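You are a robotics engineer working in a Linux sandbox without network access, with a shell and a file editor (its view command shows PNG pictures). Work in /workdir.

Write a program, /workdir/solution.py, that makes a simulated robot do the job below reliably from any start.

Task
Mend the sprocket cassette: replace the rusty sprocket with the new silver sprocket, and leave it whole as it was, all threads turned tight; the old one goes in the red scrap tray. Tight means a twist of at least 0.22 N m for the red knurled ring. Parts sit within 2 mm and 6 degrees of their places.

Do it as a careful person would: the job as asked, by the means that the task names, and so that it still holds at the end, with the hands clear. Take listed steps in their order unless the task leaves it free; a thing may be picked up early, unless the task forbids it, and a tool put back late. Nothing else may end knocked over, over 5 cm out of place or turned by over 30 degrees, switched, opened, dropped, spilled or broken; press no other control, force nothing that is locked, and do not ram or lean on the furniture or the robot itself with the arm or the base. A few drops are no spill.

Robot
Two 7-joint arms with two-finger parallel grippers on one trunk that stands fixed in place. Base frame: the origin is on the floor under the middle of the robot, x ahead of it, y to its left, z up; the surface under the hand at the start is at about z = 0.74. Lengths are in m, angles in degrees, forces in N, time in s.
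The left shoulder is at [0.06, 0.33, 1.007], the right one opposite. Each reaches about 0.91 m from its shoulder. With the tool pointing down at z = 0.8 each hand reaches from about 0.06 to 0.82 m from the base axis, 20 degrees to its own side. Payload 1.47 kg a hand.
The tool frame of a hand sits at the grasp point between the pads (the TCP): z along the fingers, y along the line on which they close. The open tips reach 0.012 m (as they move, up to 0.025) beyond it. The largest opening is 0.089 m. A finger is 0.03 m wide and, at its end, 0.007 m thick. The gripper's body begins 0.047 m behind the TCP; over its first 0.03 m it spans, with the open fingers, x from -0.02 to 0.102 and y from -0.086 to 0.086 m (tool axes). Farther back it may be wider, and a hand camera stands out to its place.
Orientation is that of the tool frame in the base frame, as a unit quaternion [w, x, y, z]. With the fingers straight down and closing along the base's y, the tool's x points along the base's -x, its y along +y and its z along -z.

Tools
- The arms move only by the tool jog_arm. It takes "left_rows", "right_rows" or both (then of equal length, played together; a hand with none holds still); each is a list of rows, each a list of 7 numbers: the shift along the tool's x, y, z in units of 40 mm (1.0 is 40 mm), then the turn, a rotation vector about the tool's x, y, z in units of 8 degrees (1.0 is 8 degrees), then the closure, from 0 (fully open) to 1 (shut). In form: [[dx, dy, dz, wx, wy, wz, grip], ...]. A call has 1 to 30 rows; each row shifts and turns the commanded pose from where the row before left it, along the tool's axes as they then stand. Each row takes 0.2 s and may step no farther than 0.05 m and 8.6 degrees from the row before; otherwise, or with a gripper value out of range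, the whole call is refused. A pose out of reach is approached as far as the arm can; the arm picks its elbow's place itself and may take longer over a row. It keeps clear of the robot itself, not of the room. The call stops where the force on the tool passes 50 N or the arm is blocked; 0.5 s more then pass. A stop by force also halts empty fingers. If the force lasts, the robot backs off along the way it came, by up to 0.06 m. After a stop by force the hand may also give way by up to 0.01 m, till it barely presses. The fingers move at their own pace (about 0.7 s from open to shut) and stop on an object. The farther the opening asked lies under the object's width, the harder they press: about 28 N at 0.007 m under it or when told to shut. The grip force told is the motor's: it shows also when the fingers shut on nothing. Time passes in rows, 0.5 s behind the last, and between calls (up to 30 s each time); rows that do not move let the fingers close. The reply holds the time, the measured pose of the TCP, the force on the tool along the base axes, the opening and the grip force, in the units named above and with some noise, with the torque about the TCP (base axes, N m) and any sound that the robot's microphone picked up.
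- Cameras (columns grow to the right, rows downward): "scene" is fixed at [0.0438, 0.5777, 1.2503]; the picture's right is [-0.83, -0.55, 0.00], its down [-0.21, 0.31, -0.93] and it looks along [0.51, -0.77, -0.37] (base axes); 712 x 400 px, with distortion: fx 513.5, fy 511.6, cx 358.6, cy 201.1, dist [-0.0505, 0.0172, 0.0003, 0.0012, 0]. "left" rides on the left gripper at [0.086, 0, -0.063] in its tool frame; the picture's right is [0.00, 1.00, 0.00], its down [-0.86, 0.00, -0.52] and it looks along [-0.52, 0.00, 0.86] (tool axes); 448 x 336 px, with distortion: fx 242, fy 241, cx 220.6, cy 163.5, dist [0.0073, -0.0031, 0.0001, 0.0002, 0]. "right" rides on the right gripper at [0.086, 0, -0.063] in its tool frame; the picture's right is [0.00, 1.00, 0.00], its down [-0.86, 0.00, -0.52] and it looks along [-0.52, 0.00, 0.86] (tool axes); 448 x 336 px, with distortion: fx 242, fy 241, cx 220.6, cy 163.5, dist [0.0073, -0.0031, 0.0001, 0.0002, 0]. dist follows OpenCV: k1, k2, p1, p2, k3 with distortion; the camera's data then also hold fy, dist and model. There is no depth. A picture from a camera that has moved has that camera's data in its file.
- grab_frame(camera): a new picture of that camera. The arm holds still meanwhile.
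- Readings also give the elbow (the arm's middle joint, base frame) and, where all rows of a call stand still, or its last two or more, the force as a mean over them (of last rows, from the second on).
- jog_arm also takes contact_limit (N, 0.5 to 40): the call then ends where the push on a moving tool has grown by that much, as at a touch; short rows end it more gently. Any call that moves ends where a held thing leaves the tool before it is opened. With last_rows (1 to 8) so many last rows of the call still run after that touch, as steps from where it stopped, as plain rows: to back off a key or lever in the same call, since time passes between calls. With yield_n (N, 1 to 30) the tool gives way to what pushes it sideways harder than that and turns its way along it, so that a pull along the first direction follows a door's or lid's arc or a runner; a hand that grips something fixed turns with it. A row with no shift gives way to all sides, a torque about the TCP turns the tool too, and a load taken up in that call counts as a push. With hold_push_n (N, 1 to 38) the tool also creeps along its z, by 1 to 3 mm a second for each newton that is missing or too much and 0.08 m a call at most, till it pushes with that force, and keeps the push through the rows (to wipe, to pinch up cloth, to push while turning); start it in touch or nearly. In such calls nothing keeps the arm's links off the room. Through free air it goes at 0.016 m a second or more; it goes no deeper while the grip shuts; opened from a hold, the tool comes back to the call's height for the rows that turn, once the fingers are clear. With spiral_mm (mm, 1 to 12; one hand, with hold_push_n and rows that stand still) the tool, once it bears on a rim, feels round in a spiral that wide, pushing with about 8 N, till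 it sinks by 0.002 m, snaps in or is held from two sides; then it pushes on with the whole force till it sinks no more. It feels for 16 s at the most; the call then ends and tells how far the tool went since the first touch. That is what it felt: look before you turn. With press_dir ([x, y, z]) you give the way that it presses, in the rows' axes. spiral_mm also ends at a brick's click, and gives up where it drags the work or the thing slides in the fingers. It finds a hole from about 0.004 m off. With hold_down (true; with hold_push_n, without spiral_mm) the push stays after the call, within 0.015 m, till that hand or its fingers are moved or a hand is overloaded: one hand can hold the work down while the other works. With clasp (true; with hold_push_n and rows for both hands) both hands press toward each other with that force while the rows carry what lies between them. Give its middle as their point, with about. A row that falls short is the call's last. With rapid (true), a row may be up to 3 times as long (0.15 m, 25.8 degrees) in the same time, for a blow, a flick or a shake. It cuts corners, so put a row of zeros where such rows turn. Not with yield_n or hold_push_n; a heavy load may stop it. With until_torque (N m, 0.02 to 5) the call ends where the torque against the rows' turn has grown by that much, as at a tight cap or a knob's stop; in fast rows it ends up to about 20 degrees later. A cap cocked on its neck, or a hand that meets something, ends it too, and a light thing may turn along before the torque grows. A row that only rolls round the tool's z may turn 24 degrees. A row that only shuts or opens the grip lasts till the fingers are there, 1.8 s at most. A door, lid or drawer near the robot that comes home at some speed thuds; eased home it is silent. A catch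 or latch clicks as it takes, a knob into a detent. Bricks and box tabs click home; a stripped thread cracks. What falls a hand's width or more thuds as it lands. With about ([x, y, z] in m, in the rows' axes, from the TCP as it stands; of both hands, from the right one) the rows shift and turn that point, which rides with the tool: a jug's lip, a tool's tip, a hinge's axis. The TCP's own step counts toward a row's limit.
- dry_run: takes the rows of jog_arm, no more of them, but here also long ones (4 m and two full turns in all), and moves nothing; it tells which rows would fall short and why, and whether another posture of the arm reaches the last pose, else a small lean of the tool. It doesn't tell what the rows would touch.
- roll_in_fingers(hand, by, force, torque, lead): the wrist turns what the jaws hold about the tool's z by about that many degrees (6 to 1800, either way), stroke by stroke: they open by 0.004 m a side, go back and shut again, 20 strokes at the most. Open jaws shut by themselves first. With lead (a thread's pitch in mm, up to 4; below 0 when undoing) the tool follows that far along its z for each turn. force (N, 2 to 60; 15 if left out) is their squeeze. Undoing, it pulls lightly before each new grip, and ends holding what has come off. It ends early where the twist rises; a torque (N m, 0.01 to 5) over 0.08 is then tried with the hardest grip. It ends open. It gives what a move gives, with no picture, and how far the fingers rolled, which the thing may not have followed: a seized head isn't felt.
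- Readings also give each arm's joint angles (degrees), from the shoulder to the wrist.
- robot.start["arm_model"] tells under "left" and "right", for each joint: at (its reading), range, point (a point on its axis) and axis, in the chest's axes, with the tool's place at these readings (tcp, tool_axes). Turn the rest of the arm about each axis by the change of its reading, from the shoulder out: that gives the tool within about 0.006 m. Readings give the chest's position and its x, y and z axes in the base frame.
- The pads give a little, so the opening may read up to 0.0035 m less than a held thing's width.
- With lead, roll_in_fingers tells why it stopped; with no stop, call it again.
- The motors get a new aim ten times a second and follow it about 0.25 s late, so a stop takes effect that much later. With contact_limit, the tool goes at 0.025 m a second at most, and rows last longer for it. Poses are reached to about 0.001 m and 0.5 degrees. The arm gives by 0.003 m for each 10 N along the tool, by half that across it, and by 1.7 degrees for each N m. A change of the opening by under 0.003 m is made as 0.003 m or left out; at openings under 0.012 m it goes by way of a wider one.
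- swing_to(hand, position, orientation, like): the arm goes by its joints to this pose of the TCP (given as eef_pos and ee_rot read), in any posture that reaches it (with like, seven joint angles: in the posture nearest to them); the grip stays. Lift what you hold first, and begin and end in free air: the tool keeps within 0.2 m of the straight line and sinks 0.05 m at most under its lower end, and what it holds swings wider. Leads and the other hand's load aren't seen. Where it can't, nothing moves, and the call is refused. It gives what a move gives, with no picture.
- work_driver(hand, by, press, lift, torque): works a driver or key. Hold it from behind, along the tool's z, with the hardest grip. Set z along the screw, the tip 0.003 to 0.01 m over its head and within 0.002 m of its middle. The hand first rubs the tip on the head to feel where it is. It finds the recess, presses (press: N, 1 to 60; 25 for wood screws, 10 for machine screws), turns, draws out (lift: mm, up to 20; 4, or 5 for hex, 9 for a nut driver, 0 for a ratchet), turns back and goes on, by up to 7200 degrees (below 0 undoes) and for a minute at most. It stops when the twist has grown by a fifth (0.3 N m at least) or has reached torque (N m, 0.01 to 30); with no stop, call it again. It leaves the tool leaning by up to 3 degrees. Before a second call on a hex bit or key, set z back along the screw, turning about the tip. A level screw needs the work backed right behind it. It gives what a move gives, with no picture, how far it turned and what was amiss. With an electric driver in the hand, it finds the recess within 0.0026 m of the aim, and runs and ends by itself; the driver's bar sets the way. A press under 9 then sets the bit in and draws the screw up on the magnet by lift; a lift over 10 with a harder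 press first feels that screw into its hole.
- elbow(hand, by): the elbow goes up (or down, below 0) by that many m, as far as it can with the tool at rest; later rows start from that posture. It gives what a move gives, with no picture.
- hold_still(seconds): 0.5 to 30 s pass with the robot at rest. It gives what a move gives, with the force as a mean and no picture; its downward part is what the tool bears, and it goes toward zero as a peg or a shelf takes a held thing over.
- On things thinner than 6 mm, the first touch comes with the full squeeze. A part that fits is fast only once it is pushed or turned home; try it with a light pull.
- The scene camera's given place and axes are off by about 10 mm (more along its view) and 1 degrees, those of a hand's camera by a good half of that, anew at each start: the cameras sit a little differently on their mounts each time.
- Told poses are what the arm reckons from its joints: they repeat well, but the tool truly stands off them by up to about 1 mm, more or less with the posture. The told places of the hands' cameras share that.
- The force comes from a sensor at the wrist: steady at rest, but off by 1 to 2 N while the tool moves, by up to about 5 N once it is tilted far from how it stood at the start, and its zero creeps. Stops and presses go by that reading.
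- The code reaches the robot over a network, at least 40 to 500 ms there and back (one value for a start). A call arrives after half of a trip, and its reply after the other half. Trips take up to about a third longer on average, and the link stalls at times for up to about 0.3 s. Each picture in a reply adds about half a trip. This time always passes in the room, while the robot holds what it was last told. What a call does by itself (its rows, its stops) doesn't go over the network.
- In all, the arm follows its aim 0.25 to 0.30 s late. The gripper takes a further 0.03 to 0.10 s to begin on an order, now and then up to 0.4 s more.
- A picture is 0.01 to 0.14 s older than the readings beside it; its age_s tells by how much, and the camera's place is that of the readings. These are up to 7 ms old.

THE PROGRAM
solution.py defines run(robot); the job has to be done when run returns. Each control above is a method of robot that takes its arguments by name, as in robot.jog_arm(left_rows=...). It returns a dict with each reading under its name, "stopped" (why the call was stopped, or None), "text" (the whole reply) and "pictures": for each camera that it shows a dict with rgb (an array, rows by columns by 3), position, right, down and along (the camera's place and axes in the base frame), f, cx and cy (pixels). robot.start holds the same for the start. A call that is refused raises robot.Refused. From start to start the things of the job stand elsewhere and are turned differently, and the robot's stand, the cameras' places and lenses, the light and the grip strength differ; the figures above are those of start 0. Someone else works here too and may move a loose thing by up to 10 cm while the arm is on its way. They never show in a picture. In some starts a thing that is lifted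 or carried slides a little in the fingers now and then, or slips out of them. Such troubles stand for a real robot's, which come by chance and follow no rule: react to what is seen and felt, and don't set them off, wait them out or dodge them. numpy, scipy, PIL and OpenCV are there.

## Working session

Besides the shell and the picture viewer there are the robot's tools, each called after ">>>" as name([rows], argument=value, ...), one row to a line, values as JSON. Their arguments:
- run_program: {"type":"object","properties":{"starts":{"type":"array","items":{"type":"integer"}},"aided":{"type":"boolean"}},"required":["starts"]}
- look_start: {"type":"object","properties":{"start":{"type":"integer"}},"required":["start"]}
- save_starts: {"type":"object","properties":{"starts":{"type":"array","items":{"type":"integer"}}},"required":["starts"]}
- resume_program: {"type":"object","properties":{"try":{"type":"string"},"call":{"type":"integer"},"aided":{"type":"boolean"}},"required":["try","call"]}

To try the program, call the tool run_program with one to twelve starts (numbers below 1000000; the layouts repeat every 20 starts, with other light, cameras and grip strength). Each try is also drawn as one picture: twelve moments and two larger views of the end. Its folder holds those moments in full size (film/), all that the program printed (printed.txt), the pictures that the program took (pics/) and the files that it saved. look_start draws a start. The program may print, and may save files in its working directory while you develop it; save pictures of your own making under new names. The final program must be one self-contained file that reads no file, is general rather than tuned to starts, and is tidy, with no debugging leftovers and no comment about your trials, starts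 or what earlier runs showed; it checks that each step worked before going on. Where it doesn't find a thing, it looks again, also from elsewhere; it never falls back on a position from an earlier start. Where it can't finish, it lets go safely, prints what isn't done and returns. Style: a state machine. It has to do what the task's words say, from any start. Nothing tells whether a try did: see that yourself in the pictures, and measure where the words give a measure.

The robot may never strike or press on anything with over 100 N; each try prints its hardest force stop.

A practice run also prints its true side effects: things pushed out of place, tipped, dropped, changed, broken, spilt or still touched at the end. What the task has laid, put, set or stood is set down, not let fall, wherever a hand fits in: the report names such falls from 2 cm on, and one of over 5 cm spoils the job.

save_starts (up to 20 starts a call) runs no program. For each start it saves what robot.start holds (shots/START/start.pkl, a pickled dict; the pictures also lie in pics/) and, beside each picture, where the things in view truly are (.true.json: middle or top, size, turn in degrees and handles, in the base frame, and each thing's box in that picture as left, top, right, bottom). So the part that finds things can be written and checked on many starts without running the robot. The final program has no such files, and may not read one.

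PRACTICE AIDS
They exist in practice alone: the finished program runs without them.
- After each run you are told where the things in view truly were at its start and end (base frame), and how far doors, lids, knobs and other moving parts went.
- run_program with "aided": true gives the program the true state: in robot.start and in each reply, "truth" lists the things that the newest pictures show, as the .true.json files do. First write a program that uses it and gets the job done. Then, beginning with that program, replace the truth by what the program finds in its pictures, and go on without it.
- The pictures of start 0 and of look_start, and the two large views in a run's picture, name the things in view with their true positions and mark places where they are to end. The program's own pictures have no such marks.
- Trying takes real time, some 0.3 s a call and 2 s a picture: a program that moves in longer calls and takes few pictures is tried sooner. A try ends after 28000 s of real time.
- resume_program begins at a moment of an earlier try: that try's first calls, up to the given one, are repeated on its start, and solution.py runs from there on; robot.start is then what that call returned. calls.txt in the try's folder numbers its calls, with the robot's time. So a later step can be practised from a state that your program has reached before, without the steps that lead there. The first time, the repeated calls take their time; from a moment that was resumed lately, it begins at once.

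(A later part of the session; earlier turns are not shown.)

```bash
cd /workdir; sed -n 330,800p dev/p5_job.py
```

```text
                self.threaded = stopped and over < 0.0008
                if self.threaded:
                    return self.choose
                jams += stopped
                if jams > 1 or not stopped and over > RING_FREE - 0.0007:
                    break
        print("the ring does not run down its thread")
        return self.unscrew

    def tighten(self):
        """Turn the ring on till the wrist feels well more than the twist asked for, and feel that it is down."""
        arm, ring = self.main, self.ring
        if self.attempt(self.tighten):
            self.feel_top(ring)
        self.regrip_ring(arm.easy_yaw(self.hub))
        self.tight = arm.turn_tight(TIGHT * max(1.8 - 0.2 * self.attempt(self.tighten), 1.4))
        if self.feel_top(ring) > 0.0008:
            self.threaded = self.tight = False
        if not self.tight:
            raise Trouble("the ring is not tight yet")
        return self.choose

    # ------------------------------------------------------------ parts off the hub and onto it

    def pull(self):
        """Draw the top sprocket off the hub."""
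        arm, part = self.use(self.main), self.part
        near = arm.in_range(self.hub, 0.0) + (25 + 20 * self.attempt(self.pull)) * arm.sign
        self.travel(at(self.hub, self.high), part.grip_yaw(self.hub_yaw(), near))
        over = self.feel_top(part)
        if not -0.002 < over < 0.004:
            return self.note_loss
        self.lift_off(part, over)
        if arm.inspect_load() and part.home_yaw is None:
            part.home_yaw = arm.held().yaw
            self.clues += [(part.teeth, part.home_yaw), (SPLINES, part.home_yaw)]
            log("   hub yaw", self.hub_yaw())  #DBG
        return self.choose

    def lift_off(self, part, over):
        """Grip the top part and draw it up the splines. Where it snags, the hand gives way and goes on."""
        arm = self.main
        arm.take(part, Sighting(at(self.hub, self.top + part.seat + over), turn_z(self.seat_yaw(part))))
        clear = arm.place[2] + max(HUB_RIM - part.seat - over, 0.0) + 0.008
        if all(arm.feel(min(arm.place[2] - clear, -0.002), limit=15.0) for _ in range(4)):
            arm.open(part.width + 0.012)
            raise Trouble(f"the {part.name} sticks on the hub")
        self.stack.remove(part)
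        arm.rise(self.high)

    def seat_yaw(self, part):
        """The turn that fits the splines and is nearest to how the part sat before."""
        yaw = self.hub_yaw()
        return yaw if part.home_yaw is None else part.home_yaw + wrap(yaw - part.home_yaw, 360 / SPLINES)

    def fitting_yaw(self, nudge=0.0):
        """The hand's yaw at which the held part fits the splines, if the wrist allows just as it sat before."""
        arm, part = self.main, self.main.load
        if part is self.ring:
            return arm.in_range(self.hub, arm.yaw)
        same = arm.yaw + wrap(self.seat_yaw(part) + nudge - arm.held().yaw)
        skips = sorted(range(-12, 13), key=lambda k: (k % SPLINES != 0, abs(k)))
        return next(yaw for yaw in same + np.array(skips) * 360 / SPLINES if abs(yaw - arm.easy_yaw(self.hub)) < 160)

    def lower(self, part, top):
        """Bring the held part down till its top is at that height. Tells whether it got there."""
        arm = self.main

        def short():
            return arm.held().place[2] - top

        for _ in range(4):
            before = short()
            arm.feel(before + 0.004, limit=3.0)
            log("   lowered", part.name, "short", short() * 1000)  #DBG
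            if not 0.001 < short() < before - 0.001:
                break
        if short() > 0.001:
            arm.press()
            log("   pressed", short() * 1000)  #DBG
        if short() > 0.0018:
            arm.press(spiral_mm=4)
            log("   spiralled", short() * 1000, (arm.held().place[:2] - self.hub) * 1000)  #DBG
        return short() < 0.003 and apart(arm.held().place, self.hub) < 0.004

    def fit(self):
        """Lower the held part onto the hub and let go of it."""
        arm, part = self.main, self.part
        rest = RING_FREE if part is self.ring else part.seat
        entry = RING_FREE if part is self.ring else HUB_RIM + part.height
        for nudge in (0.0, 0.0, 2.9, -2.9):
            self.travel(at(self.hub, self.high + 0.003), self.fitting_yaw())
            if not arm.inspect_load() and self.attempt(self.fit) < 4:
                print(f"the {part.name} has slid in the fingers")
                return self.lay_down
            yaw = self.fitting_yaw(nudge)
            place = at(self.hub, self.top + entry + 0.004) - tool_axes(yaw) @ arm.grasp.place
            arm.move(at(place, arm.aim[2]), yaw)
            arm.move(place, yaw, stride=0.01, settle=3)
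            log("   aim error", (arm.place - place) * 1000, arm.yaw - yaw)  #DBG
            if self.lower(part, self.top + rest):
                self.stack.append(part)
                return self.check_seat
            arm.feel(-0.008, limit=15.0)
        print(f"the {part.name} does not go onto the hub")
        return self.lay_down

    def check_seat(self):
        """Feel and see that the part lies on its seat."""
        arm, part = self.main, self.part
        rest = RING_FREE if part is self.ring else 0.0
        over = self.feel_top(part, rest)
        if abs(over - rest) > 0.0012:
            self.lift_off(part, over)
            raise Trouble(f"the {part.name} does not lie on its seat")
        arm.rise(self.high)
        arm.open()
        place = at(self.hub, self.top + part.seat + rest)
        seen = part.find(arm.look(), place, 0.012, [place[2]], Sighting(place, turn_z(self.seat_yaw(part))), 2.0, 6.0)
        log("   seated", part.name, seen and ((seen.place - place) * 1000, seen.tilt, seen.quality))  #DBG
        if seen and seen.quality > 0.5 and (apart(seen.place, place) > 0.003 or seen.tilt > 6):
            print(f"the {part.name} lies askew on the hub")
            self.stack.remove(part)
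            return self.note_loss
        return self.choose

    # ------------------------------------------------------------ at the table

    def note_loss(self):
        """The part is neither in the hand nor on its seat: it has to be looked for."""
        part = self.part
        self.arm.open()
        if part in self.stack and part is not self.ring:
            self.stack.remove(part)
        if part not in self.stack:
            self.fallen, part.seen, part.oriented = part, None, False
        self.arm.look()  #DBG
        self.robot.grab_frame(camera="scene")  #DBG
        return self.choose

    def search(self, part):
        """Look for a part that is not where it was: on the hub, if it fell, and all over the table."""
        last = self.arm.place if part.seen is None else part.seen.place
        part.seen, part.oriented = None, False
        if part is self.fallen and self.arm is self.main:
            self.travel(at(self.hub, self.high + 0.01), self.arm.in_range(self.hub, 0.0))
            heights = self.top + np.array([part.seat, HUB_RIM + part.height, RING_FREE + 0.008])
            part.seen = part.find(self.arm.look(), self.hub, 0.025, heights, z_spread=6.0, tilt_spread=10.0)
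            log("   on hub", part.seen and (part.seen.place, part.seen.tilt, part.seen.quality))  #DBG
        views = self.lookouts(last)
        while part.seen is None:
            view = next(views, None)
            if view is None:
                raise Trouble(f"the {part.name} is not in sight")
            part.seen = self.find_loose(part, view, self.hub, 0.45)

    def arm_for(self, part):
        """The arm to pick a part up with: the one that can take it to its goal, if that reaches it."""
        arm = self.main if part is not self.rusty or self.reaches(self.main, self.tray[0]) else self.other(self.main)
        return self.use(arm if self.reaches(arm, part.seen.place) else self.other(arm))

    def unhandy(self, yaw):
        """Speaks against a grip from which the wrist cannot give a sprocket its turn, and against one that failed."""
        arm, part = self.arm, self.part
        cost = sum(20 * math.cos(math.radians(yaw - bad)) ** 4 for bad in self.bad_yaws)
        if arm is self.main and part.oriented and part not in (self.ring, self.rusty):
            cost += 8 * (abs(wrap(yaw + self.seat_yaw(part) - part.seen.yaw - arm.easy_yaw(self.hub))) > 145)
        return cost

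    def crowding(self, view, part):
        """Gives, for a yaw of the hand, the share of the ground under the fingers that something else takes."""
        place, patch = part.seen.place, Grid(part.seen.place, 0.065, 0.003)
        view.hide(part.body(place))
        bare, seen, _ = bare_table(view, patch, self.table, self.arm.wood)
        taken = seen & ~bare & (place[2] < self.table + part.height + 0.008)
        if tray_margin(self.tray, place) > 0.015 and redness(view.plan(patch, self.table)[0])[seen].mean() > 0.3:
            taken = tray_margin(self.tray, patch.points(0.0)) < 0.006
        points = patch.points(0.0)[taken] - at(place, 0.0)

        def share(yaw):
            x, y, _ = np.abs(points @ turn_z(yaw)).T
            return np.sum((x < 0.02) & (y < part.radius + 0.025)) * patch.cell ** 2 / (4 * 0.02 * 0.025)

        return share

    def fetch(self):
        """Pick a loose part up."""
        part = self.part
        self.arm.open()
        if part.seen is None:
            self.search(part)
        arm = self.arm_for(part)
        arm.open()
        if not arm.calibrated:
            self.measure_camera(part)
        self.travel(part.seen.place + [0, 0, 0.07], self.best_yaw(part.seen.place, self.unhandy))
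        view = arm.look()
        seen = self.find_loose(part, view, part.seen.place, 0.015)
        if seen is None:
            self.search(part)
            return self.choose
        seen = part.orient(view, seen, part.seen.yaw if part.oriented else None)
        part.seen, part.oriented = seen, True
        crowded = self.crowding(view, part)
        yaw = self.best_yaw(seen.place, lambda yaw: self.unhandy(yaw) + 100 * max(crowded(yaw) - 0.03, 0),
                            lambda yaw: part.grip_yaw(seen.yaw, yaw))
        log("   seen", part.name, seen.place * 1000, seen.yaw, seen.tilt, seen.quality, "yaw", arm.yaw, yaw, "crowded", [round(crowded(y), 2) for y in (yaw, arm.yaw, arm.yaw + 90)])  #DBG
        if abs(yaw - arm.yaw) > 25:
            self.travel(seen.place + [0, 0, 0.07], yaw)
        top = arm.touch(part, seen.place, yaw)
        if abs(top - seen.place[2]) > 0.003 + part.radius * math.sin(math.radians(seen.tilt)):
            arm.rise(top + 0.07)
            raise Trouble(f"the {part.name} is not where it was seen")
        self.bad_yaws.append(yaw)
        arm.take(part, Sighting(seen.at_height(top, view.eye).place, turn_z(seen.yaw)))
        part.seen, self.fallen, self.bad_yaws = None, None, []
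        arm.feel(-0.012, limit=15.0)
        arm.rise(top + 0.06)
        arm.inspect_load()
        return self.choose

    def measure_camera(self, part):
        """Calibrate the helping arm's camera on a loose part."""
        arm, sightings, place = self.arm, [], part.seen.place
        low, high = arm.yaw_range(place)
        yaws = np.linspace(max(low, -120), min(high, 120), 3)[::arm.sign]
        for back, z, yaw in [(0.06, 0.2, yaws[0])] + [(0, 0.14, yaw) for yaw in yaws] + [(0.05, 0.16, yaws[2])]:
            self.travel(arm.nearest(place + [-back, 0, z]), yaw)
            view = arm.look()
            seen = part.find_roughly(view, place, place[2])
            sightings += [(view, part, place[2], seen)] if seen else []
        part.seen = None
        arm.mount, axis, true = calibrate(sightings)
        arm.calibrated, part.seen = True, Sighting(at(axis, place[2]), true[0].axes)
        part.oriented = False

    def put(self, floor):
        """Set the held part down on a surface at that height, and draw the hand back."""
        arm, part = self.arm, self.arm.load

        def room():
            seen = arm.held()
            bottom = seen.place[2] - part.height - part.radius * math.sin(math.radians(seen.tilt))
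            return min(bottom, arm.place[2] - fingertips(arm.gap)) - floor

        above = arm.place[2]
        arm.move(arm.aim - [0, 0, room() - 0.018], stride=0.02)
        arm.feel(0.028)
        log("   put", part.name, "over floor", room() * 1000, arm.force)  #DBG
        if abs(room()) > 0.007:
            arm.rise(above)
            raise Trouble(f"the {part.name} does not come down where it should")
        seen = arm.held()
        arm.open(part.width + 0.009)
        part.seen, part.oriented = Sighting(at(seen.place, floor + part.height), turn_z(seen.yaw)), True
        arm.move(part.seen.place + [0, 0, 0.07], stride=0.01)

    def lay_down(self):
        """Lay the held part on bare table, where the arm that needs it next can reach it."""
        arm, part = self.arm, self.part
        arms = self.arms if part is self.rusty or arm is not self.main else [arm]
        if not self.free_spots(arms):
            self.bare[:] = False
            for view in self.lookouts():
                self.map_table(view)
                if self.free_spots(arms):
                    break
            else:
                raise Trouble("there is no room on the table")
        spot = self.free_spots(arms)[0]
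        self.travel(at(spot, self.table + 0.125), self.best_yaw(spot))
        arm.inspect_load()
        patch = Grid(spot, 0.045, 0.003)
        bare, seen, _ = bare_table(arm.look(past_load=True), patch, self.table, arm.wood)
        log("   spot", spot, "seen", seen.mean(), "not bare", (seen & ~bare).mean())  #DBG
        self.bad_spots.append(spot)
        if (seen & ~bare & (patch.distance(spot) < 0.045)).mean() > 0.03:
            self.bare[:] = False
            raise Trouble("something lies on the chosen spot")
        self.put(self.table)
        self.bad_spots.pop()
        return self.choose

    def scrap(self):
        """Set the rusty sprocket down in the middle of the tray, and see that the tray's red lies all round it."""
        arm = self.arm
        for height in (0.2, 0.13):
            middle, way = self.tray
            yaw = self.best_yaw(middle, lambda yaw: 6 * math.cos(math.radians(yaw - way)) ** 2)
            self.travel(at(middle, self.table + height), yaw)
            found = find_tray(arm.look(past_load=True), middle, self.table)
            log("   tray", found)  #DBG
            if found is None:
                found = next(filter(None, (find_tray(v, self.hub, self.table) for v in self.lookouts())), None)
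            if found is None:
                raise Trouble("the scrap tray is not in sight")
            if found[2] or apart(found[0], middle) > 0.025 or height > 0.15:
                self.tray = found[:2]
            if apart(self.tray[0], middle) > 0.02 or height > 0.15 and not found[2]:
                raise Trouble("the scrap tray is not where it was")
        arm.move(at(self.tray[0] + arm.place[:2] - arm.held().place[:2], arm.place[2]))
        self.put(self.table + TRAY_FLOOR)
        view, place = arm.look(), self.rusty.seen.place
        (face, ground), _ = view.sample(view.project(np.stack([circle(0.022), circle(0.039, -0.005)]) + place))
        paler = np.median(face[:, 1] / (face[:, 0] + 1)) / np.median(ground[:, 1] / (ground[:, 0] + 1))
        log("   scrapped", paler, (redness(ground) > 0.4).mean())  #DBG
        self.scrapped = paler > 1.15 and (redness(ground) > 0.4).mean() > 0.7
        if not self.scrapped:
            raise Trouble("the rusty sprocket is not seen in the tray")
        return self.choose

    # ------------------------------------------------------------ the end

    def finish(self):
        self.arm.open()
        self.stow(self.main)
        print("The cassette is mended and the rusty sprocket lies in the scrap tray.")
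        return None

    def give_up(self):
        """Set down what is held, take the hand away and tell what is left to do."""
        arm = self.arm or self.arms[0]
        if arm.load and arm.load not in self.stack:
            self.part = arm.load
            if not self.manages(self.lay_down) and arm.load:
                self.manages(self.put, self.table)
        self.manages(arm.open)
        self.manages(self.stow, arm)
        left = ["the rusty sprocket is not in the scrap tray"] * (not self.scrapped)
        left += [f"the {part.name} is not on the hub" for part in self.goal if part not in self.stack]
        left += ["the ring is not tightened"] * (not self.tight)
        print("Not done: " + "; ".join(left or ["the hand is not clear"]) + ".")
        return None

    def manages(self, step, *arguments):
        """Do a step of the retreat. Tells whether it worked."""
        try:
            step(*arguments)
        except (Trouble, self.robot.Refused) as trouble:
            print(trouble)
            return False
        return True


def run(robot):
    Repair(robot).run()
```

```bash
cd /workdir; cat dev/p1_vision.py dev/p2_outline.py
```

```text
# ---------------------------------------------------------------- pictures

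def turn_z(degrees):
    c, s = math.cos(math.radians(degrees)), math.sin(math.radians(degrees))
    return np.array([[c, -s, 0.0], [s, c, 0.0], [0.0, 0.0, 1.0]])


def turn_about(vector):
    """Rotation matrix of a rotation vector in degrees."""
    return cv2.Rodrigues(np.radians(np.asarray(vector, float)))[0]


def wrap(angle, period=360.0):
    return (angle + period / 2) % period - period / 2


def at(place, z):
    return np.array([place[0], place[1], z], float)


def apart(a, b):
    return math.hypot(a[0] - b[0], a[1] - b[1])


class View:
    """A picture with its camera. `mount` (turn in degrees, shift in mm) corrects the told camera."""

    def __init__(self, picture, mount):
        self.rgb = np.asarray(picture["rgb"], np.float32)
        self.smooth = cv2.GaussianBlur(self.rgb, (0, 0), 0.7)
        self.told_eye = np.asarray(picture["position"], float)
        self.told_axes = np.array([picture[k] for k in ("right", "down", "along")], float)
        self.focal = np.array([picture["f"], picture.get("fy", picture["f"])], float)
        self.middle = np.array([picture["cx"], picture["cy"]], float)
        self.dist = np.asarray(picture.get("dist", np.zeros(5)), float)
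        self.clear = np.ones(self.rgb.shape[:2], np.uint8)
        self.set_mount(mount)

    def set_mount(self, mount):
        self.axes = turn_about(mount[:3]) @ self.told_axes
        self.eye = self.told_eye + self.told_axes.T @ np.asarray(mount[3:]) / 1000

    def project(self, points):
        q = (np.asarray(points, float) - self.eye) @ self.axes.T
        depth = np.maximum(q[..., 2], 1e-3)
        x, y = np.clip(q[..., 0] / depth, -2, 2), np.clip(q[..., 1] / depth, -2, 2)
        k1, k2, p1, p2, k3 = self.dist
        r2 = x * x + y * y
        gain = 1 + r2 * (k1 + r2 * (k2 + r2 * k3))
        u = x * gain + 2 * p1 * x * y + p2 * (r2 + 2 * x * x)
        v = y * gain + p1 * (r2 + 2 * y * y) + 2 * p2 * x * y
        return np.stack([u, v], -1) * self.focal + self.middle

    def hide(self, corners, grow=0):
        """Mark the outline of a convex body as not to be looked at."""
        hull = cv2.convexHull(np.round(self.project(corners)).astype(np.int32))
        cv2.fillConvexPoly(self.clear, hull, 0)
        if grow:
            cv2.polylines(self.clear, [hull], True, 0, 2 * grow)

    def sample(self, pixels):
        """Colours at a 2-d array of pixels, and which of them are in sight."""
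        pixels = pixels.astype(np.float32)
        colours = cv2.remap(self.smooth, pixels[..., 0], pixels[..., 1], cv2.INTER_CUBIC,
                            borderMode=cv2.BORDER_REPLICATE)
        seen = cv2.remap(self.clear, pixels[..., 0], pixels[..., 1], cv2.INTER_NEAREST)
        return colours, seen > 0

    def plan(self, grid, z):
        """The picture laid out on the level plane at height z."""
        return self.sample(self.project(grid.points(z)))


class Grid:
    """A square raster on a level plane: rows run along x, columns along y."""

    def __init__(self, middle, half, cell):
        steps = np.arange(-round(half / cell), round(half / cell) + 1) * cell
        self.cell = cell
        self.x, self.y = np.meshgrid(middle[0] + steps, middle[1] + steps, indexing="ij")

    def points(self, z):
        return np.stack([self.x, self.y, np.full_like(self.x, z)], -1)

    def place(self, index):
        return np.array([self.x[index], self.y[index]])

    def distance(self, place):
        return np.hypot(self.x - place[0], self.y - place[1])

    def polar(self, radius):
        """Radius and angle of the cells of a filter kernel."""
        steps = np.arange(-math.ceil(radius / self.cell), math.ceil(radius / self.cell) + 1) * self.cell
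        x, y = np.meshgrid(steps, steps, indexing="ij")
        return np.hypot(x, y), np.arctan2(y, x)

    def mean(self, image, inner, outer):
        """Mean of the image over an annulus round each cell."""
        r, _ = self.polar(outer)
        kernel = ((r >= inner) & (r <= outer)).astype(np.float32)
        return correlate(image, kernel / kernel.sum())


def correlate(image, kernel):
    return cv2.filter2D(np.asarray(image, np.float32), -1, kernel.astype(np.float32),
                        borderType=cv2.BORDER_CONSTANT)


def peak(score):
    return np.unravel_index(np.argmax(score), score.shape)


def ramp(value, low, high):
    return np.clip((value - low) / (high - low), 0, 1)


def tones(rgb, gain):
    """Brightness and two hues. With a high `gain` on the hues, shadows count for little."""
    r, g, b = np.moveaxis(np.log(np.maximum(rgb, 0) + 15), -1, 0)
    return np.stack([63 * (r + g + b - 14), 78 * gain * (r - b), 45 * gain * (r - 2 * g + b)], -1)


def redness(rgb):
    r, g, b = np.moveaxis(rgb, -1, 0)
    return ramp((r - 2 * g + b) / (r + g + b + 20), 0.08, 0.22) * ramp((r - b) / (r + b + 20), 0.1, 0.2)

# ---------------------------------------------------------------- outlines of the parts

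def circle(radius, z=0.0, count=72):
    angle = np.arange(count) * 2 * math.pi / count
    return np.stack([radius * np.cos(angle), radius * np.sin(angle), np.full(count, z)], -1)


class Outline:
    """Rim of a part's top face in the part's own frame, and points on that face."""
    reaches = (3.5, 3.0, 2.5, 2.0, 1.5, 1.5)      # how many pixels off its edges are sought, round by round

    def __init__(self, rim, face):
        along = np.roll(rim, -1, 0) - np.roll(rim, 1, 0)
        self.rim, self.face, self.along = rim, face, along / np.linalg.norm(along, axis=1, keepdims=True)

    def walled(self, eye):
        """The points of the rim where the side wall shows from there."""
        sight = eye - self.rim
        return np.sum(sight * np.cross(self.along, [0.0, 0.0, 1.0]), 1) > 0.1 * np.abs(sight[:, 2])

    def showing(self, eye):
        """How much each point of the rim counts as an edge from there."""
        return 1.0 * ~self.walled(eye)

    def fitting(self, eye, inside, outside, colour):
        """How well the colours on the two sides of an edge suit each point of the rim."""
        return likeness(inside, colour)


class RedDrum(Outline):
    """Both ends of this part's wall show: red lies beyond the upper one, but not beyond its foot."""
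    reaches = (8.0, 6.0, 4.0, 3.0, 2.0, 1.5)

    def __init__(self, radius, wall):
        super().__init__(circle(radius, count=120), circle(0.8 * radius))
        self.rim, self.along = np.vstack([self.rim, self.rim - [0, 0, wall]]), np.vstack([self.along] * 2)
        self.foot = self.rim[:, 2] < 0

    def showing(self, eye):
        return np.where(self.walled(eye), 0.5, 1.0 * ~self.foot)

    def fitting(self, eye, inside, outside, colour):
        upper = likeness(inside, colour) * np.where(self.walled(eye)[:, None], redness(outside), 1.0)
        return np.where(self.foot[:, None], redness(inside) * (1 - redness(outside)), upper)


def toothed(teeth, radius, tooth):
    """Outline of a sprocket whose x axis runs through a gap between two teeth."""
    share, depth = np.array(tooth).T
    angle = np.linspace(0, 2 * math.pi, 200 * teeth + 1)
    r = radius - np.interp(np.abs(angle * teeth / (2 * math.pi) % 1 - 0.5), share, depth)
    x, y = r * np.cos(angle), r * np.sin(angle)
    length = np.r_[0, np.cumsum(np.hypot(np.diff(x), np.diff(y)))]
    marks = np.arange(24 * teeth) * length[-1] / (24 * teeth)
    rim = np.stack([np.interp(marks, length, x), np.interp(marks, length, y), np.zeros(len(marks))], -1)
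    return Outline(rim, circle(radius - depth[-1] - 0.0012))


class Edges:
    """The picture's edges that lie within `reach` pixels of an outline placed in the room."""

    def __init__(self, view, outline, place, axes, reach):
        face, seen = view.sample(view.project(outline.face @ axes.T + place)[None])
        colour = np.median(face[seen] if seen.any() else face[0], axis=0)
        points, eye = outline.rim, (view.eye - place) @ axes
        pixels = view.project(points @ axes.T + place)
        ahead = view.project((points + 1e-4 * outline.along) @ axes.T + place) - pixels
        normal = ahead[:, ::-1] * [-1, 1] / np.linalg.norm(ahead, axis=1, keepdims=True)

        steps = np.arange(-reach - 1.5, reach + 1.75, 0.5)
        profile, seen = view.sample(pixels[:, None] + steps[:, None] * normal[:, None])
        share = outline.showing(eye) * seen.all(1)
        slope = np.linalg.norm(profile[:, 4:-2] - profile[:, 2:-4], axis=2)
        fitting = outline.fitting(eye, profile[:, :-6], profile[:, 6:], colour)
        best = np.argmax(slope * fitting * np.exp(-0.5 * (steps[3:-3] / reach) ** 2), axis=1)
        row = np.arange(len(best))
        for _ in range(2):
            best = np.clip(best, 1, slope.shape[1] - 2)
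            best += np.argmax([slope[row, best + k] for k in (-1, 0, 1)], axis=0) - 1
        found = (best > 0) & (best < slope.shape[1] - 1)
        best = np.clip(best, 1, slope.shape[1] - 2)
        before, top, after = (slope[row, best + k] for k in (-1, 0, 1))
        offset = steps[best + 3] + 0.25 * np.clip((after - before) / np.maximum(2 * top - before - after, 1e-3), -1, 1)
        weight = share * ramp(top, 2.0, 10.0) * ramp(fitting[row, best], 0.05, 0.5)
        found &= weight > 0

        self.view, self.expected = view, share.sum()
        self.points, self.normal, self.weight = points[found], normal[found], weight[found]
        self.pixels = (pixels + offset[:, None] * normal)[found]

    def misses(self, place, axes):
        return np.sum((self.view.project(self.points @ axes.T + place) - self.pixels) * self.normal, 1)

    def agreement(self, place, axes):
        """Share of the outline in sight that an edge bears out."""
        return float(np.sum(self.weight * (np.abs(self.misses(place, axes)) < 0.6))) / max(self.expected, 40)


def likeness(rgb, colour):
    """1 where the hue is that of `colour` and the brightness not far from it."""
    total, wanted = rgb.sum(-1) + 60, colour.sum() + 60
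    tint = (colour + 20) / wanted
    hue = np.linalg.norm((rgb + 20) / total[..., None] - tint, axis=-1)
    hue /= 0.035 + 0.2 * np.linalg.norm(tint - 1 / 3)
    return np.exp(-0.5 * (hue ** 2 + (np.log(np.maximum(total, 1) / wanted) / 0.35) ** 2))


class Sighting:
    """Where a part is: the middle of its top face, its axes, and how well the picture agrees."""

    def __init__(self, place, axes, quality=0.0):
        self.place, self.axes, self.quality = np.asarray(place, float), axes, quality

    def carried(self, place, axes):
        """This pose, given in a frame that stands at `place` with `axes`, in the room."""
        return Sighting(place + axes @ self.place, axes @ self.axes, self.quality)

    def within(self, place, axes):
        """The reverse of `carried`."""
        return Sighting(axes.T @ (self.place - place), axes.T @ self.axes, self.quality)

    def at_height(self, z, eye):
        """The same, shifted along the line of sight from `eye`: that is where a picture tells least."""
        sight = self.place - eye
        return Sighting(eye + sight * (z - eye[2]) / sight[2], self.axes, self.quality)

    @property
    def yaw(self):
        return math.degrees(math.atan2(self.axes[1, 0] - self.axes[0, 1], self.axes[0, 0] + self.axes[1, 1]))

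    @property
    def tilt(self):
        return math.degrees(math.acos(min(1.0, self.axes[2, 2])))


def fit_outline(view, outline, guess, z_spread, tilt_spread):
    """Lay the outline on the picture's edges. The spreads (mm, degrees) say how sure the guess is."""
    spread = np.array([20, 20, z_spread, tilt_spread, tilt_spread, 20])

    def pose(x):
        return guess.place + x[:3] / 1000, turn_about(x[3:]) @ guess.axes

    x = np.zeros(6)
    for reach in outline.reaches:
        edges = Edges(view, outline, *pose(x), reach)
        miss = edges.misses(*pose(x))
        slopes = np.stack([(edges.misses(*pose(x + 0.01 * unit)) - miss) / 0.01 for unit in np.eye(6)], 1)
        step = np.zeros(6)
        for slack in np.geomspace(0.6 * reach, 0.25 * reach, 8):
            pull = slopes.T * 0.5 * edges.weight / (slack ** 2 + (miss + slopes @ step) ** 2)
            step = -np.linalg.solve(pull @ slopes + np.diag(spread ** -2.0), pull @ miss + x / spread ** 2)
        x += step
    return Sighting(*pose(x), edges.agreement(*pose(x)))
```

```bash
cd /workdir; cat dev/p2b_parts.py dev/p3_find.py dev/dbg.py dev/build.py; cat dev/sum.sh dev/lg.sh; ls runs | tail -20
```

```text
# ---------------------------------------------------------------- the parts

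class Part:
    """A flat round part. `seat` is the height of its top in the cassette, `bite` how deep it is gripped."""

    def __init__(self, name, radius, seat, height, bite, touch_gap, outline):
        self.name, self.radius, self.seat, self.height = name, radius, seat, height
        self.bite, self.touch_gap, self.outline = bite, touch_gap, outline
        self.width = 2 * radius - 0.0004
        self.seen = None            # where it was last seen lying loose
        self.oriented = False       # whether that sighting tells its whole turn
        self.home_yaw = None        # how it was turned in the cassette

    def find(self, view, around, within, heights, guess=None, z_spread=2.0, tilt_spread=3.0):
        """The best sighting near `around` with its top at one of the heights, or None."""
        guesses = [guess] if guess else []
        grid = Grid(around, within + self.radius + 0.01, 0.001)
        for z in heights:
            score, yaw = self.match(view, grid, z)
            score[grid.distance(around) > within] = 0
            for _ in range(3):
                best = peak(score)
                if score[best] < 0.2:
                    break
                guesses.append(Sighting(at(grid.place(best), z), turn_z(yaw[best])))
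                score[grid.distance(grid.place(best)) < 0.004] = 0
        found = None
        for guess in guesses:
            seen = fit_outline(view, self.outline, guess, z_spread, tilt_spread)
            seen.quality -= 0.06 * max(seen.tilt / tilt_spread - 1, 0)
            if seen.quality > (found.quality if found else 0.35) and self.coloured(view, seen):
                found = seen
                if found.quality > 0.7:
                    break
        return found

    def find_roughly(self, view, around, z):
        """The same through a camera that has not been measured yet."""
        return self.find(view, around, 0.04, z + np.array([0, 9, -9, 18, -18, 27]) / 1000, z_spread=20.0)

    def body(self, place):
        """Corners of the room that the part takes, with a margin."""
        return np.vstack([circle(self.radius + 0.006, z) for z in (0.002, -self.height - 0.004)]) + place

    def coloured(self, view, seen):
        face, _ = view.sample(view.project(self.outline.face @ seen.axes.T + seen.place)[None])
        return colour_name(np.median(face[0], axis=0)) == self.colour


def colour_name(rgb):
    r, g, b = rgb / (rgb.sum() + 30)
    if r - b < 0.085:
        return "grey"
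    return "red" if r - g > 0.21 else "gold" if g - b > r - g + 0.03 else "brown"


class Ring(Part):
    colour = "red"

    def __init__(self):
        super().__init__("red ring", 0.0199, 0.0, 0.0124, 0.008, 0.026, RedDrum(0.0199, 0.0075))

    def match(self, view, grid, z):
        """For each cell: how much the red round it has the ring's shape, and a turn of no meaning."""
        rgb, seen = view.plan(grid, z - 0.003)
        red = redness(rgb) * seen
        score = grid.mean(red, 0.013, 0.0195) - grid.mean(red, 0.0215, 0.028) - 0.2 * grid.mean(red, 0.0, 0.008)
        return score, np.zeros_like(score)

    def orient(self, view, seen, expected=None):
        return seen

    def grip_yaw(self, own_yaw, near):
        return near


class Sprocket(Part):
    def __init__(self, name, colour, teeth, radius, seat, tooth=NEW_TOOTH):
        super().__init__(name, radius, seat, 0.005, 0.004, 0.042, toothed(teeth, radius, tooth))
        self.colour, self.teeth = colour, teeth

    def match(self, view, grid, z):
        """For each cell: how much the band round it looks like the teeth, and how they are turned."""
        rgb, seen = view.plan(grid, z - 0.0007)
        seen = seen.astype(np.float32)
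        rgb = tones(rgb, 7.0 if self.colour == "brown" else 1.5) * seen[..., None]
        r, angle = grid.polar(self.radius)
        inner, outer = self.radius - 0.0048, self.radius - 0.0008
        band = (r >= inner) & (r <= outer)
        wave = band * np.exp(1j * self.teeth * angle) / band.sum()

        def ripple(image):
            return correlate(image, wave.real) + 1j * correlate(image, wave.imag)

        share = grid.mean(seen, inner, outer)
        cover = np.maximum(share, 0.01)[..., None]
        mean = grid.mean(rgb, inner, outer) / cover
        spread = np.sum(grid.mean(rgb * rgb, inner, outer) / cover - mean * mean, -1)
        solid = (self.radius - 0.0078, self.radius - 0.0058)
        own = grid.mean(rgb, *solid) / np.maximum(grid.mean(seen, *solid), 0.01)[..., None] - mean
        own /= np.linalg.norm(own, axis=-1, keepdims=True) + 1e-3
        swing = np.sum((ripple(rgb) - mean * ripple(seen)[..., None]) / cover * own, -1)
        score = math.sqrt(2) * np.abs(swing) / np.sqrt(np.maximum(spread, 0) + 30) * ramp(share, 0.3, 0.7)
        return score, (np.degrees(np.angle(swing)) + 180) / self.teeth

    def under(self, view, seen):
        """The sighting of this sprocket in the cassette, given that of the ring; None if it is not there."""
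        guesses = [Sighting(seen.place + [0, 0, self.seat], turn_z(k * 90 / self.teeth)) for k in range(4)]
        best = max((fit_outline(view, self.outline, guess, 5.0, 3.0) for guess in guesses), key=lambda s: s.quality)
        return best if best.quality > 0.35 else None

    def orient(self, view, seen, expected=None):
        """Turn the sighting on by whole teeth till its x axis runs through a notch of the bore.

        The teeth tell the turn finely but only up to their pitch; the notches tell which tooth it is.
        """
        def colours(*radii):
            points = np.stack([circle(r, count=360) for r in radii])
            return view.sample(view.project(points @ seen.axes.T + seen.place))[0]

        hollow = np.linalg.norm(colours(0.0168, 0.0172, 0.0176) - colours(0.0192), axis=2).mean(0)
        usual = cv2.GaussianBlur(np.tile(hollow, 3)[None], (0, 0), 25)[0, 360:720]
        notches = np.mean((hollow - usual) / (usual + 8) * np.exp(1j * SPLINES * np.radians(np.arange(360))))
        turns = np.arange(self.teeth) * 360 / self.teeth
        cost = (wrap(turns - np.degrees(np.angle(notches)) / SPLINES, 360 / SPLINES) * abs(notches) / 0.2) ** 2
        if expected is not None:
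            cost += np.minimum((wrap(seen.yaw + turns - expected) / 5) ** 2, 4)
        log("   notch", self.name, abs(notches), wrap(turns[np.argmin(cost)] - np.degrees(np.angle(notches)) / SPLINES, 40), "yaw", wrap(seen.yaw + turns[np.argmin(cost)]), "expected", expected)  #DBG
        return Sighting(seen.place, seen.axes @ turn_z(turns[np.argmin(cost)]), seen.quality)

    def grip_yaw(self, own_yaw, near):
        """The hand's yaw close to `near` at which the pads lie flat on the rim, so that it cannot tip."""
        return near + wrap(own_yaw - near, 360 / FLATS)


def calibrate(sightings):
    """Find how the camera truly sits on the hand, from views of level parts that lie on one upright axis.

    `sightings` lists (view, part, true height of its top, where the camera as told saw it).
    Returns the mount, the axis' place, and the sightings as the true camera gives them.
    """
    if len({id(view) for view, *_ in sightings}) < 4:
        raise Trouble("too few pictures show the part")
    guess = np.mean([seen.place[:2] for *_, seen in sightings], axis=0)

    def corrected(x):
        for view, _, _, seen in sightings:
            view.set_mount(x[:6])
            yield seen.within(view.told_eye, view.told_axes.T).carried(view.eye, view.axes.T)

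    def misses(x):
        return np.array([np.r_[(true.place - at(guess + x[6:] / 1000, z)) / 0.0004,
                               true.axes[:2, 2] * (part.radius / 0.05) ** 2 / 0.005]
                         for (_, part, z, _), true in zip(sightings, corrected(x))])

    x = np.zeros(8)
    for loss in ("linear", "soft_l1"):
        x = least_squares(lambda y: np.r_[misses(y).ravel(), y[:6] / MOUNT_SPREAD], x, loss=loss).x
    log("   calibrated", x, len(sightings), np.abs(misses(x)).max(1).round(1))  #DBG
    if np.median(np.abs(misses(x)).max(1)) > 3:
        raise Trouble("the pictures do not agree with each other")
    return x[:6], guess + x[6:] / 1000, list(corrected(x))

# ---------------------------------------------------------------- the table and the tray

def bare_table(view, grid, z, wood=None):
    """Which cells show nothing but the table's wood, which are in sight at all, and the wood's tone."""
    rgb, seen = view.plan(grid, z)
    rgb = cv2.GaussianBlur(rgb, (0, 0), 0.004 / grid.cell) + 4
    r, g, b = np.moveaxis(np.log(np.maximum(rgb, 1)), -1, 0)
    tone = np.stack([r - g, r - 2 * g + b, (r + g + b) / 3], -1)
    brown = seen & (r - g > 0.12) & (r - g < 0.45) & (g - b > 0.12)
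    if wood is None:
        wood = np.median(tone[brown], axis=0) if brown.any() else np.zeros(3)
    off = tone - wood
    return seen & (np.abs(off[..., :2]).max(-1) < 0.055) & (np.abs(off[..., 2]) < 0.5), seen, wood


def find_tray(view, around, table):
    """The largest red patch: its middle, the way of its long side, and whether it is the whole tray."""
    grid = Grid(around, 0.35, 0.002)
    red = np.ones(grid.x.shape, bool)
    for z in (table + 0.003, table + TRAY_RIM):
        rgb, seen = view.plan(grid, z)
        red &= seen & (redness(rgb) > 0.4)
    red = cv2.morphologyEx(red.astype(np.uint8), cv2.MORPH_OPEN, np.ones((5, 5), np.uint8))
    patches = cv2.findContours(red, cv2.RETR_EXTERNAL, cv2.CHAIN_APPROX_NONE)[0]
    patch = max(patches, key=cv2.contourArea, default=None)
    if patch is None or cv2.contourArea(patch) * grid.cell ** 2 < 0.3 * TRAY_SIZE[0] * TRAY_SIZE[1]:
        return None
    cells = patch[:, 0, ::-1].astype(np.float32)
    middle, size, angle = cv2.minAreaRect(cells)
    whole = np.abs(np.sort(size)[::-1] * grid.cell - TRAY_SIZE).max() < 0.012
    place = grid.place((0, 0)) + np.array(middle) * grid.cell
    return place, angle + (90 if size[1] > size[0] else 0), whole


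def tray_margin(tray, points):
    """How far inside the tray's rim the points lie."""
    middle, way = tray
    along = np.abs((points[..., :2] - middle) @ turn_z(way)[:2, :2])
    return np.min(np.array(TRAY_SIZE) / 2 - along, axis=-1)

import pickle, base64
TRUTH = {}
CLOCK = [0.0]
CALLS = [0]
LAST = ['']
RESUME = None
def _fmt(x):
    if isinstance(x, (float, np.floating)): return f"{x:.4f}".rstrip("0") if abs(x) < 1 else f"{x:.2f}"
    if isinstance(x, (list, tuple, np.ndarray)): return "[" + " ".join(_fmt(y) for y in x) + "]"
    return str(x)
def _write(*a):
    with open("log.txt", "a") as f: f.write(f"{CLOCK[0]:6.1f} " + " ".join(_fmt(x) for x in a) + "\n")
def log(*a): _write(*a)
def log_call(arm, reply, n='', limits=None):
    skip = ('left_eef','left_ee_','right_eef','right_ee_','chest','left_elbow','right_elbow','time_s','left_ft','right_ft','left_torque','right_torque','left_finger','right_finger','left_joint a','right_joint a','left_mean','right_mean')
    t = [l for l in reply['text'].split('\n') if not l.startswith(skip) and 'joints allow' not in l and 'changed by as much' not in l]
    _write("      .", arm.side[0], f"#{CALLS[0]}", LAST[0], arm.place * 1000, arm.yaw, "off", ((arm.place - arm.aim) * 1000).round(1), "J", np.round(reply[arm.side + "_joint angles"]).astype(int), "F", arm.force, "T", arm.torque, "gap", arm.gap * 1000, arm.squeeze, "STOP" if reply["stopped"] else "", " | ".join(t)[:300])
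    if any(w in reply['text'] for w in ('thud', 'crack', 'sound', 'left the')): _write("HEARD", " | ".join(t)[:300])
def log_truth(reply):
    out = []
    for x in reply.get("truth") or []:
        if not any(w in x["name"] for w in ("sprocket", "knurled", "red scrap")): continue
        old = TRUTH.get(x["name"]); TRUTH[x["name"]] = x
        if "centre" in x and (old is None or any(old.get(k) != x.get(k) for k in ("centre", "yaw", "tilt"))):
            out.append(f"{x['name']} {x['centre']} y{x.get('yaw')} t{x.get('tilt')}")
    _write("      PIC", CALLS[0], "; ".join(out))
_print = print
def print(*a):
    _write("PRINT", *a); _print(f"{CLOCK[0]:.0f}s", *a)
_PARTS = ("ring", "black", "gold", "rusty", "silver")
def _pack(job, x):
    if isinstance(x, Part): return ("@part", next(n for n in _PARTS if getattr(job, n) is x))
    if isinstance(x, Arm): return ("@arm", job.arms.index(x))
    if isinstance(x, Sighting): return ("@seen", x.place, x.axes, x.quality)
    if isinstance(x, Grid): return ("@grid", x.x, x.y, x.cell)
    if isinstance(x, list): return [_pack(job, y) for y in x]
    return x
def _unpack(job, x):
    if isinstance(x, list): return [_unpack(job, y) for y in x]
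    if isinstance(x, tuple) and isinstance(x[0], str):
        if x[0] == "@part": return getattr(job, x[1])
        if x[0] == "@arm": return job.arms[x[1]]
        if x[0] == "@seen": return Sighting(*x[1:])
        if x[0] == "@grid":
            g = Grid((0, 0), 0.01, 0.01); g.x, g.y, g.cell = x[1:]; return g
    return x
def _owners(job):
    yield "job", job, [k for k in vars(job) if k not in _PARTS + ("robot", "arms", "largest", "visits", "goal")]
    for n in _PARTS: yield n, getattr(job, n), [k for k in vars(getattr(job, n)) if k in ("seen", "oriented", "home_yaw", "flipped")]
    for a in job.arms: yield a.side, a, ["opening", "mount", "calibrated", "wood", "load", "grasp", "aim", "aim_axes"]
def log_state(job, state):
    if state.__name__ in ("choose", "recover"): return
    log("STATE", state.__name__, job.part.name if job.part else "", f"#{CALLS[0]}")
    data = {n: {k: _pack(job, getattr(o, k)) for k in keys} for n, o, keys in _owners(job)}
    data["calls"], data["state"] = CALLS[0], state.__name__
    pickle.dump(data, open(f"state_{CALLS[0]}.pkl", "wb"))
class _Counting:
    def __init__(self, robot): self._robot = robot
    def __getattr__(self, name):
        f = getattr(self._robot, name)
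        if name in ("start", "Refused"): return f
        def call(**k):
            CALLS[0] += 1; LAST[0] = len(k.get('left_rows') or k.get('right_rows')) if name == 'jog_arm' else name
            r = f(**k); CLOCK[0] = r.get("time_s", CLOCK[0]); return r
        return call
def make_job(robot):
    job = Repair(_Counting(robot)); job.first = "choose"
    if RESUME:
        import zlib
        data = pickle.loads(zlib.decompress(base64.b64decode(RESUME))); CALLS[0] = data["calls"]
        for n, o, _ in _owners(job):
            for k, v in data[n].items(): setattr(o, k, _unpack(job, v))
        job.first = data["state"]
    return job
def run(robot):
    job = make_job(robot)
    if job.first == "note_loss": job.note_loss()
    job.run()
import sys,re,zlib,base64
parts=['head','p1_vision','p2_outline','p2b_parts','p3_find','p4_arm','p5_job']
src=''.join(open(f'/workdir/dev/{p}.py').read().rstrip('\n')+'\n\n' for p in parts).rstrip()+'\n'
src=re.sub(r'\n{4,}','\n\n\n',src)
if 'final' in sys.argv: src=''.join(l for l in src.splitlines(True) if '#DBG' not in l)
else: src+=open('/workdir/dev/dbg.py').read()
for a in sys.argv[1:]:
    if a.startswith('resume='): src+='\nRESUME = %r\n'%base64.b64encode(zlib.compress(open(a[7:],'rb').read()))
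    elif a.endswith('.py'): src+='\n'+open(a).read()
compile(src,'solution.py','exec'); open('/workdir/solution.py','w').write(src); print(len(src.splitlines()),'lines')
#!/bin/bash
# short digest of runs: sum.sh 014
for d in /workdir/runs/$1*; do echo "== $(basename $d) end $(tail -1 $d/log.txt | cut -c1-7) $(grep -m1 '  hub ' $d/log.txt | cut -c9-)"
grep -E 'PRINT|HEARD|NOT SEEN|pressed|spiralled' $d/log.txt | cut -c1-170 | head -${2:-14}
echo "   short: $(grep lowered $d/log.txt | awk '{printf "%s:%.1f ",$3,$NF}')"; done
#!/bin/bash
# lg.sh run from to [all]
if [ -n "$4" ]; then cat /workdir/runs/$1/log.txt; else grep -v '  \. [lr] ' /workdir/runs/$1/log.txt | grep -v ' notch \| raw z'; fi | awk -v a=$2 -v b=$3 '$1>=a && $1<=b' | cut -c1-${W:-230}
014_start5
014_start6
014_start7
014_start8
014_start9
015_start2
016_start16
017_start22
017_start24
017_start30
018_start21
018_start28
018_start31
018_start32
018_start33
018_start34
018_start35
018_start37
018_start38
018_start39
```

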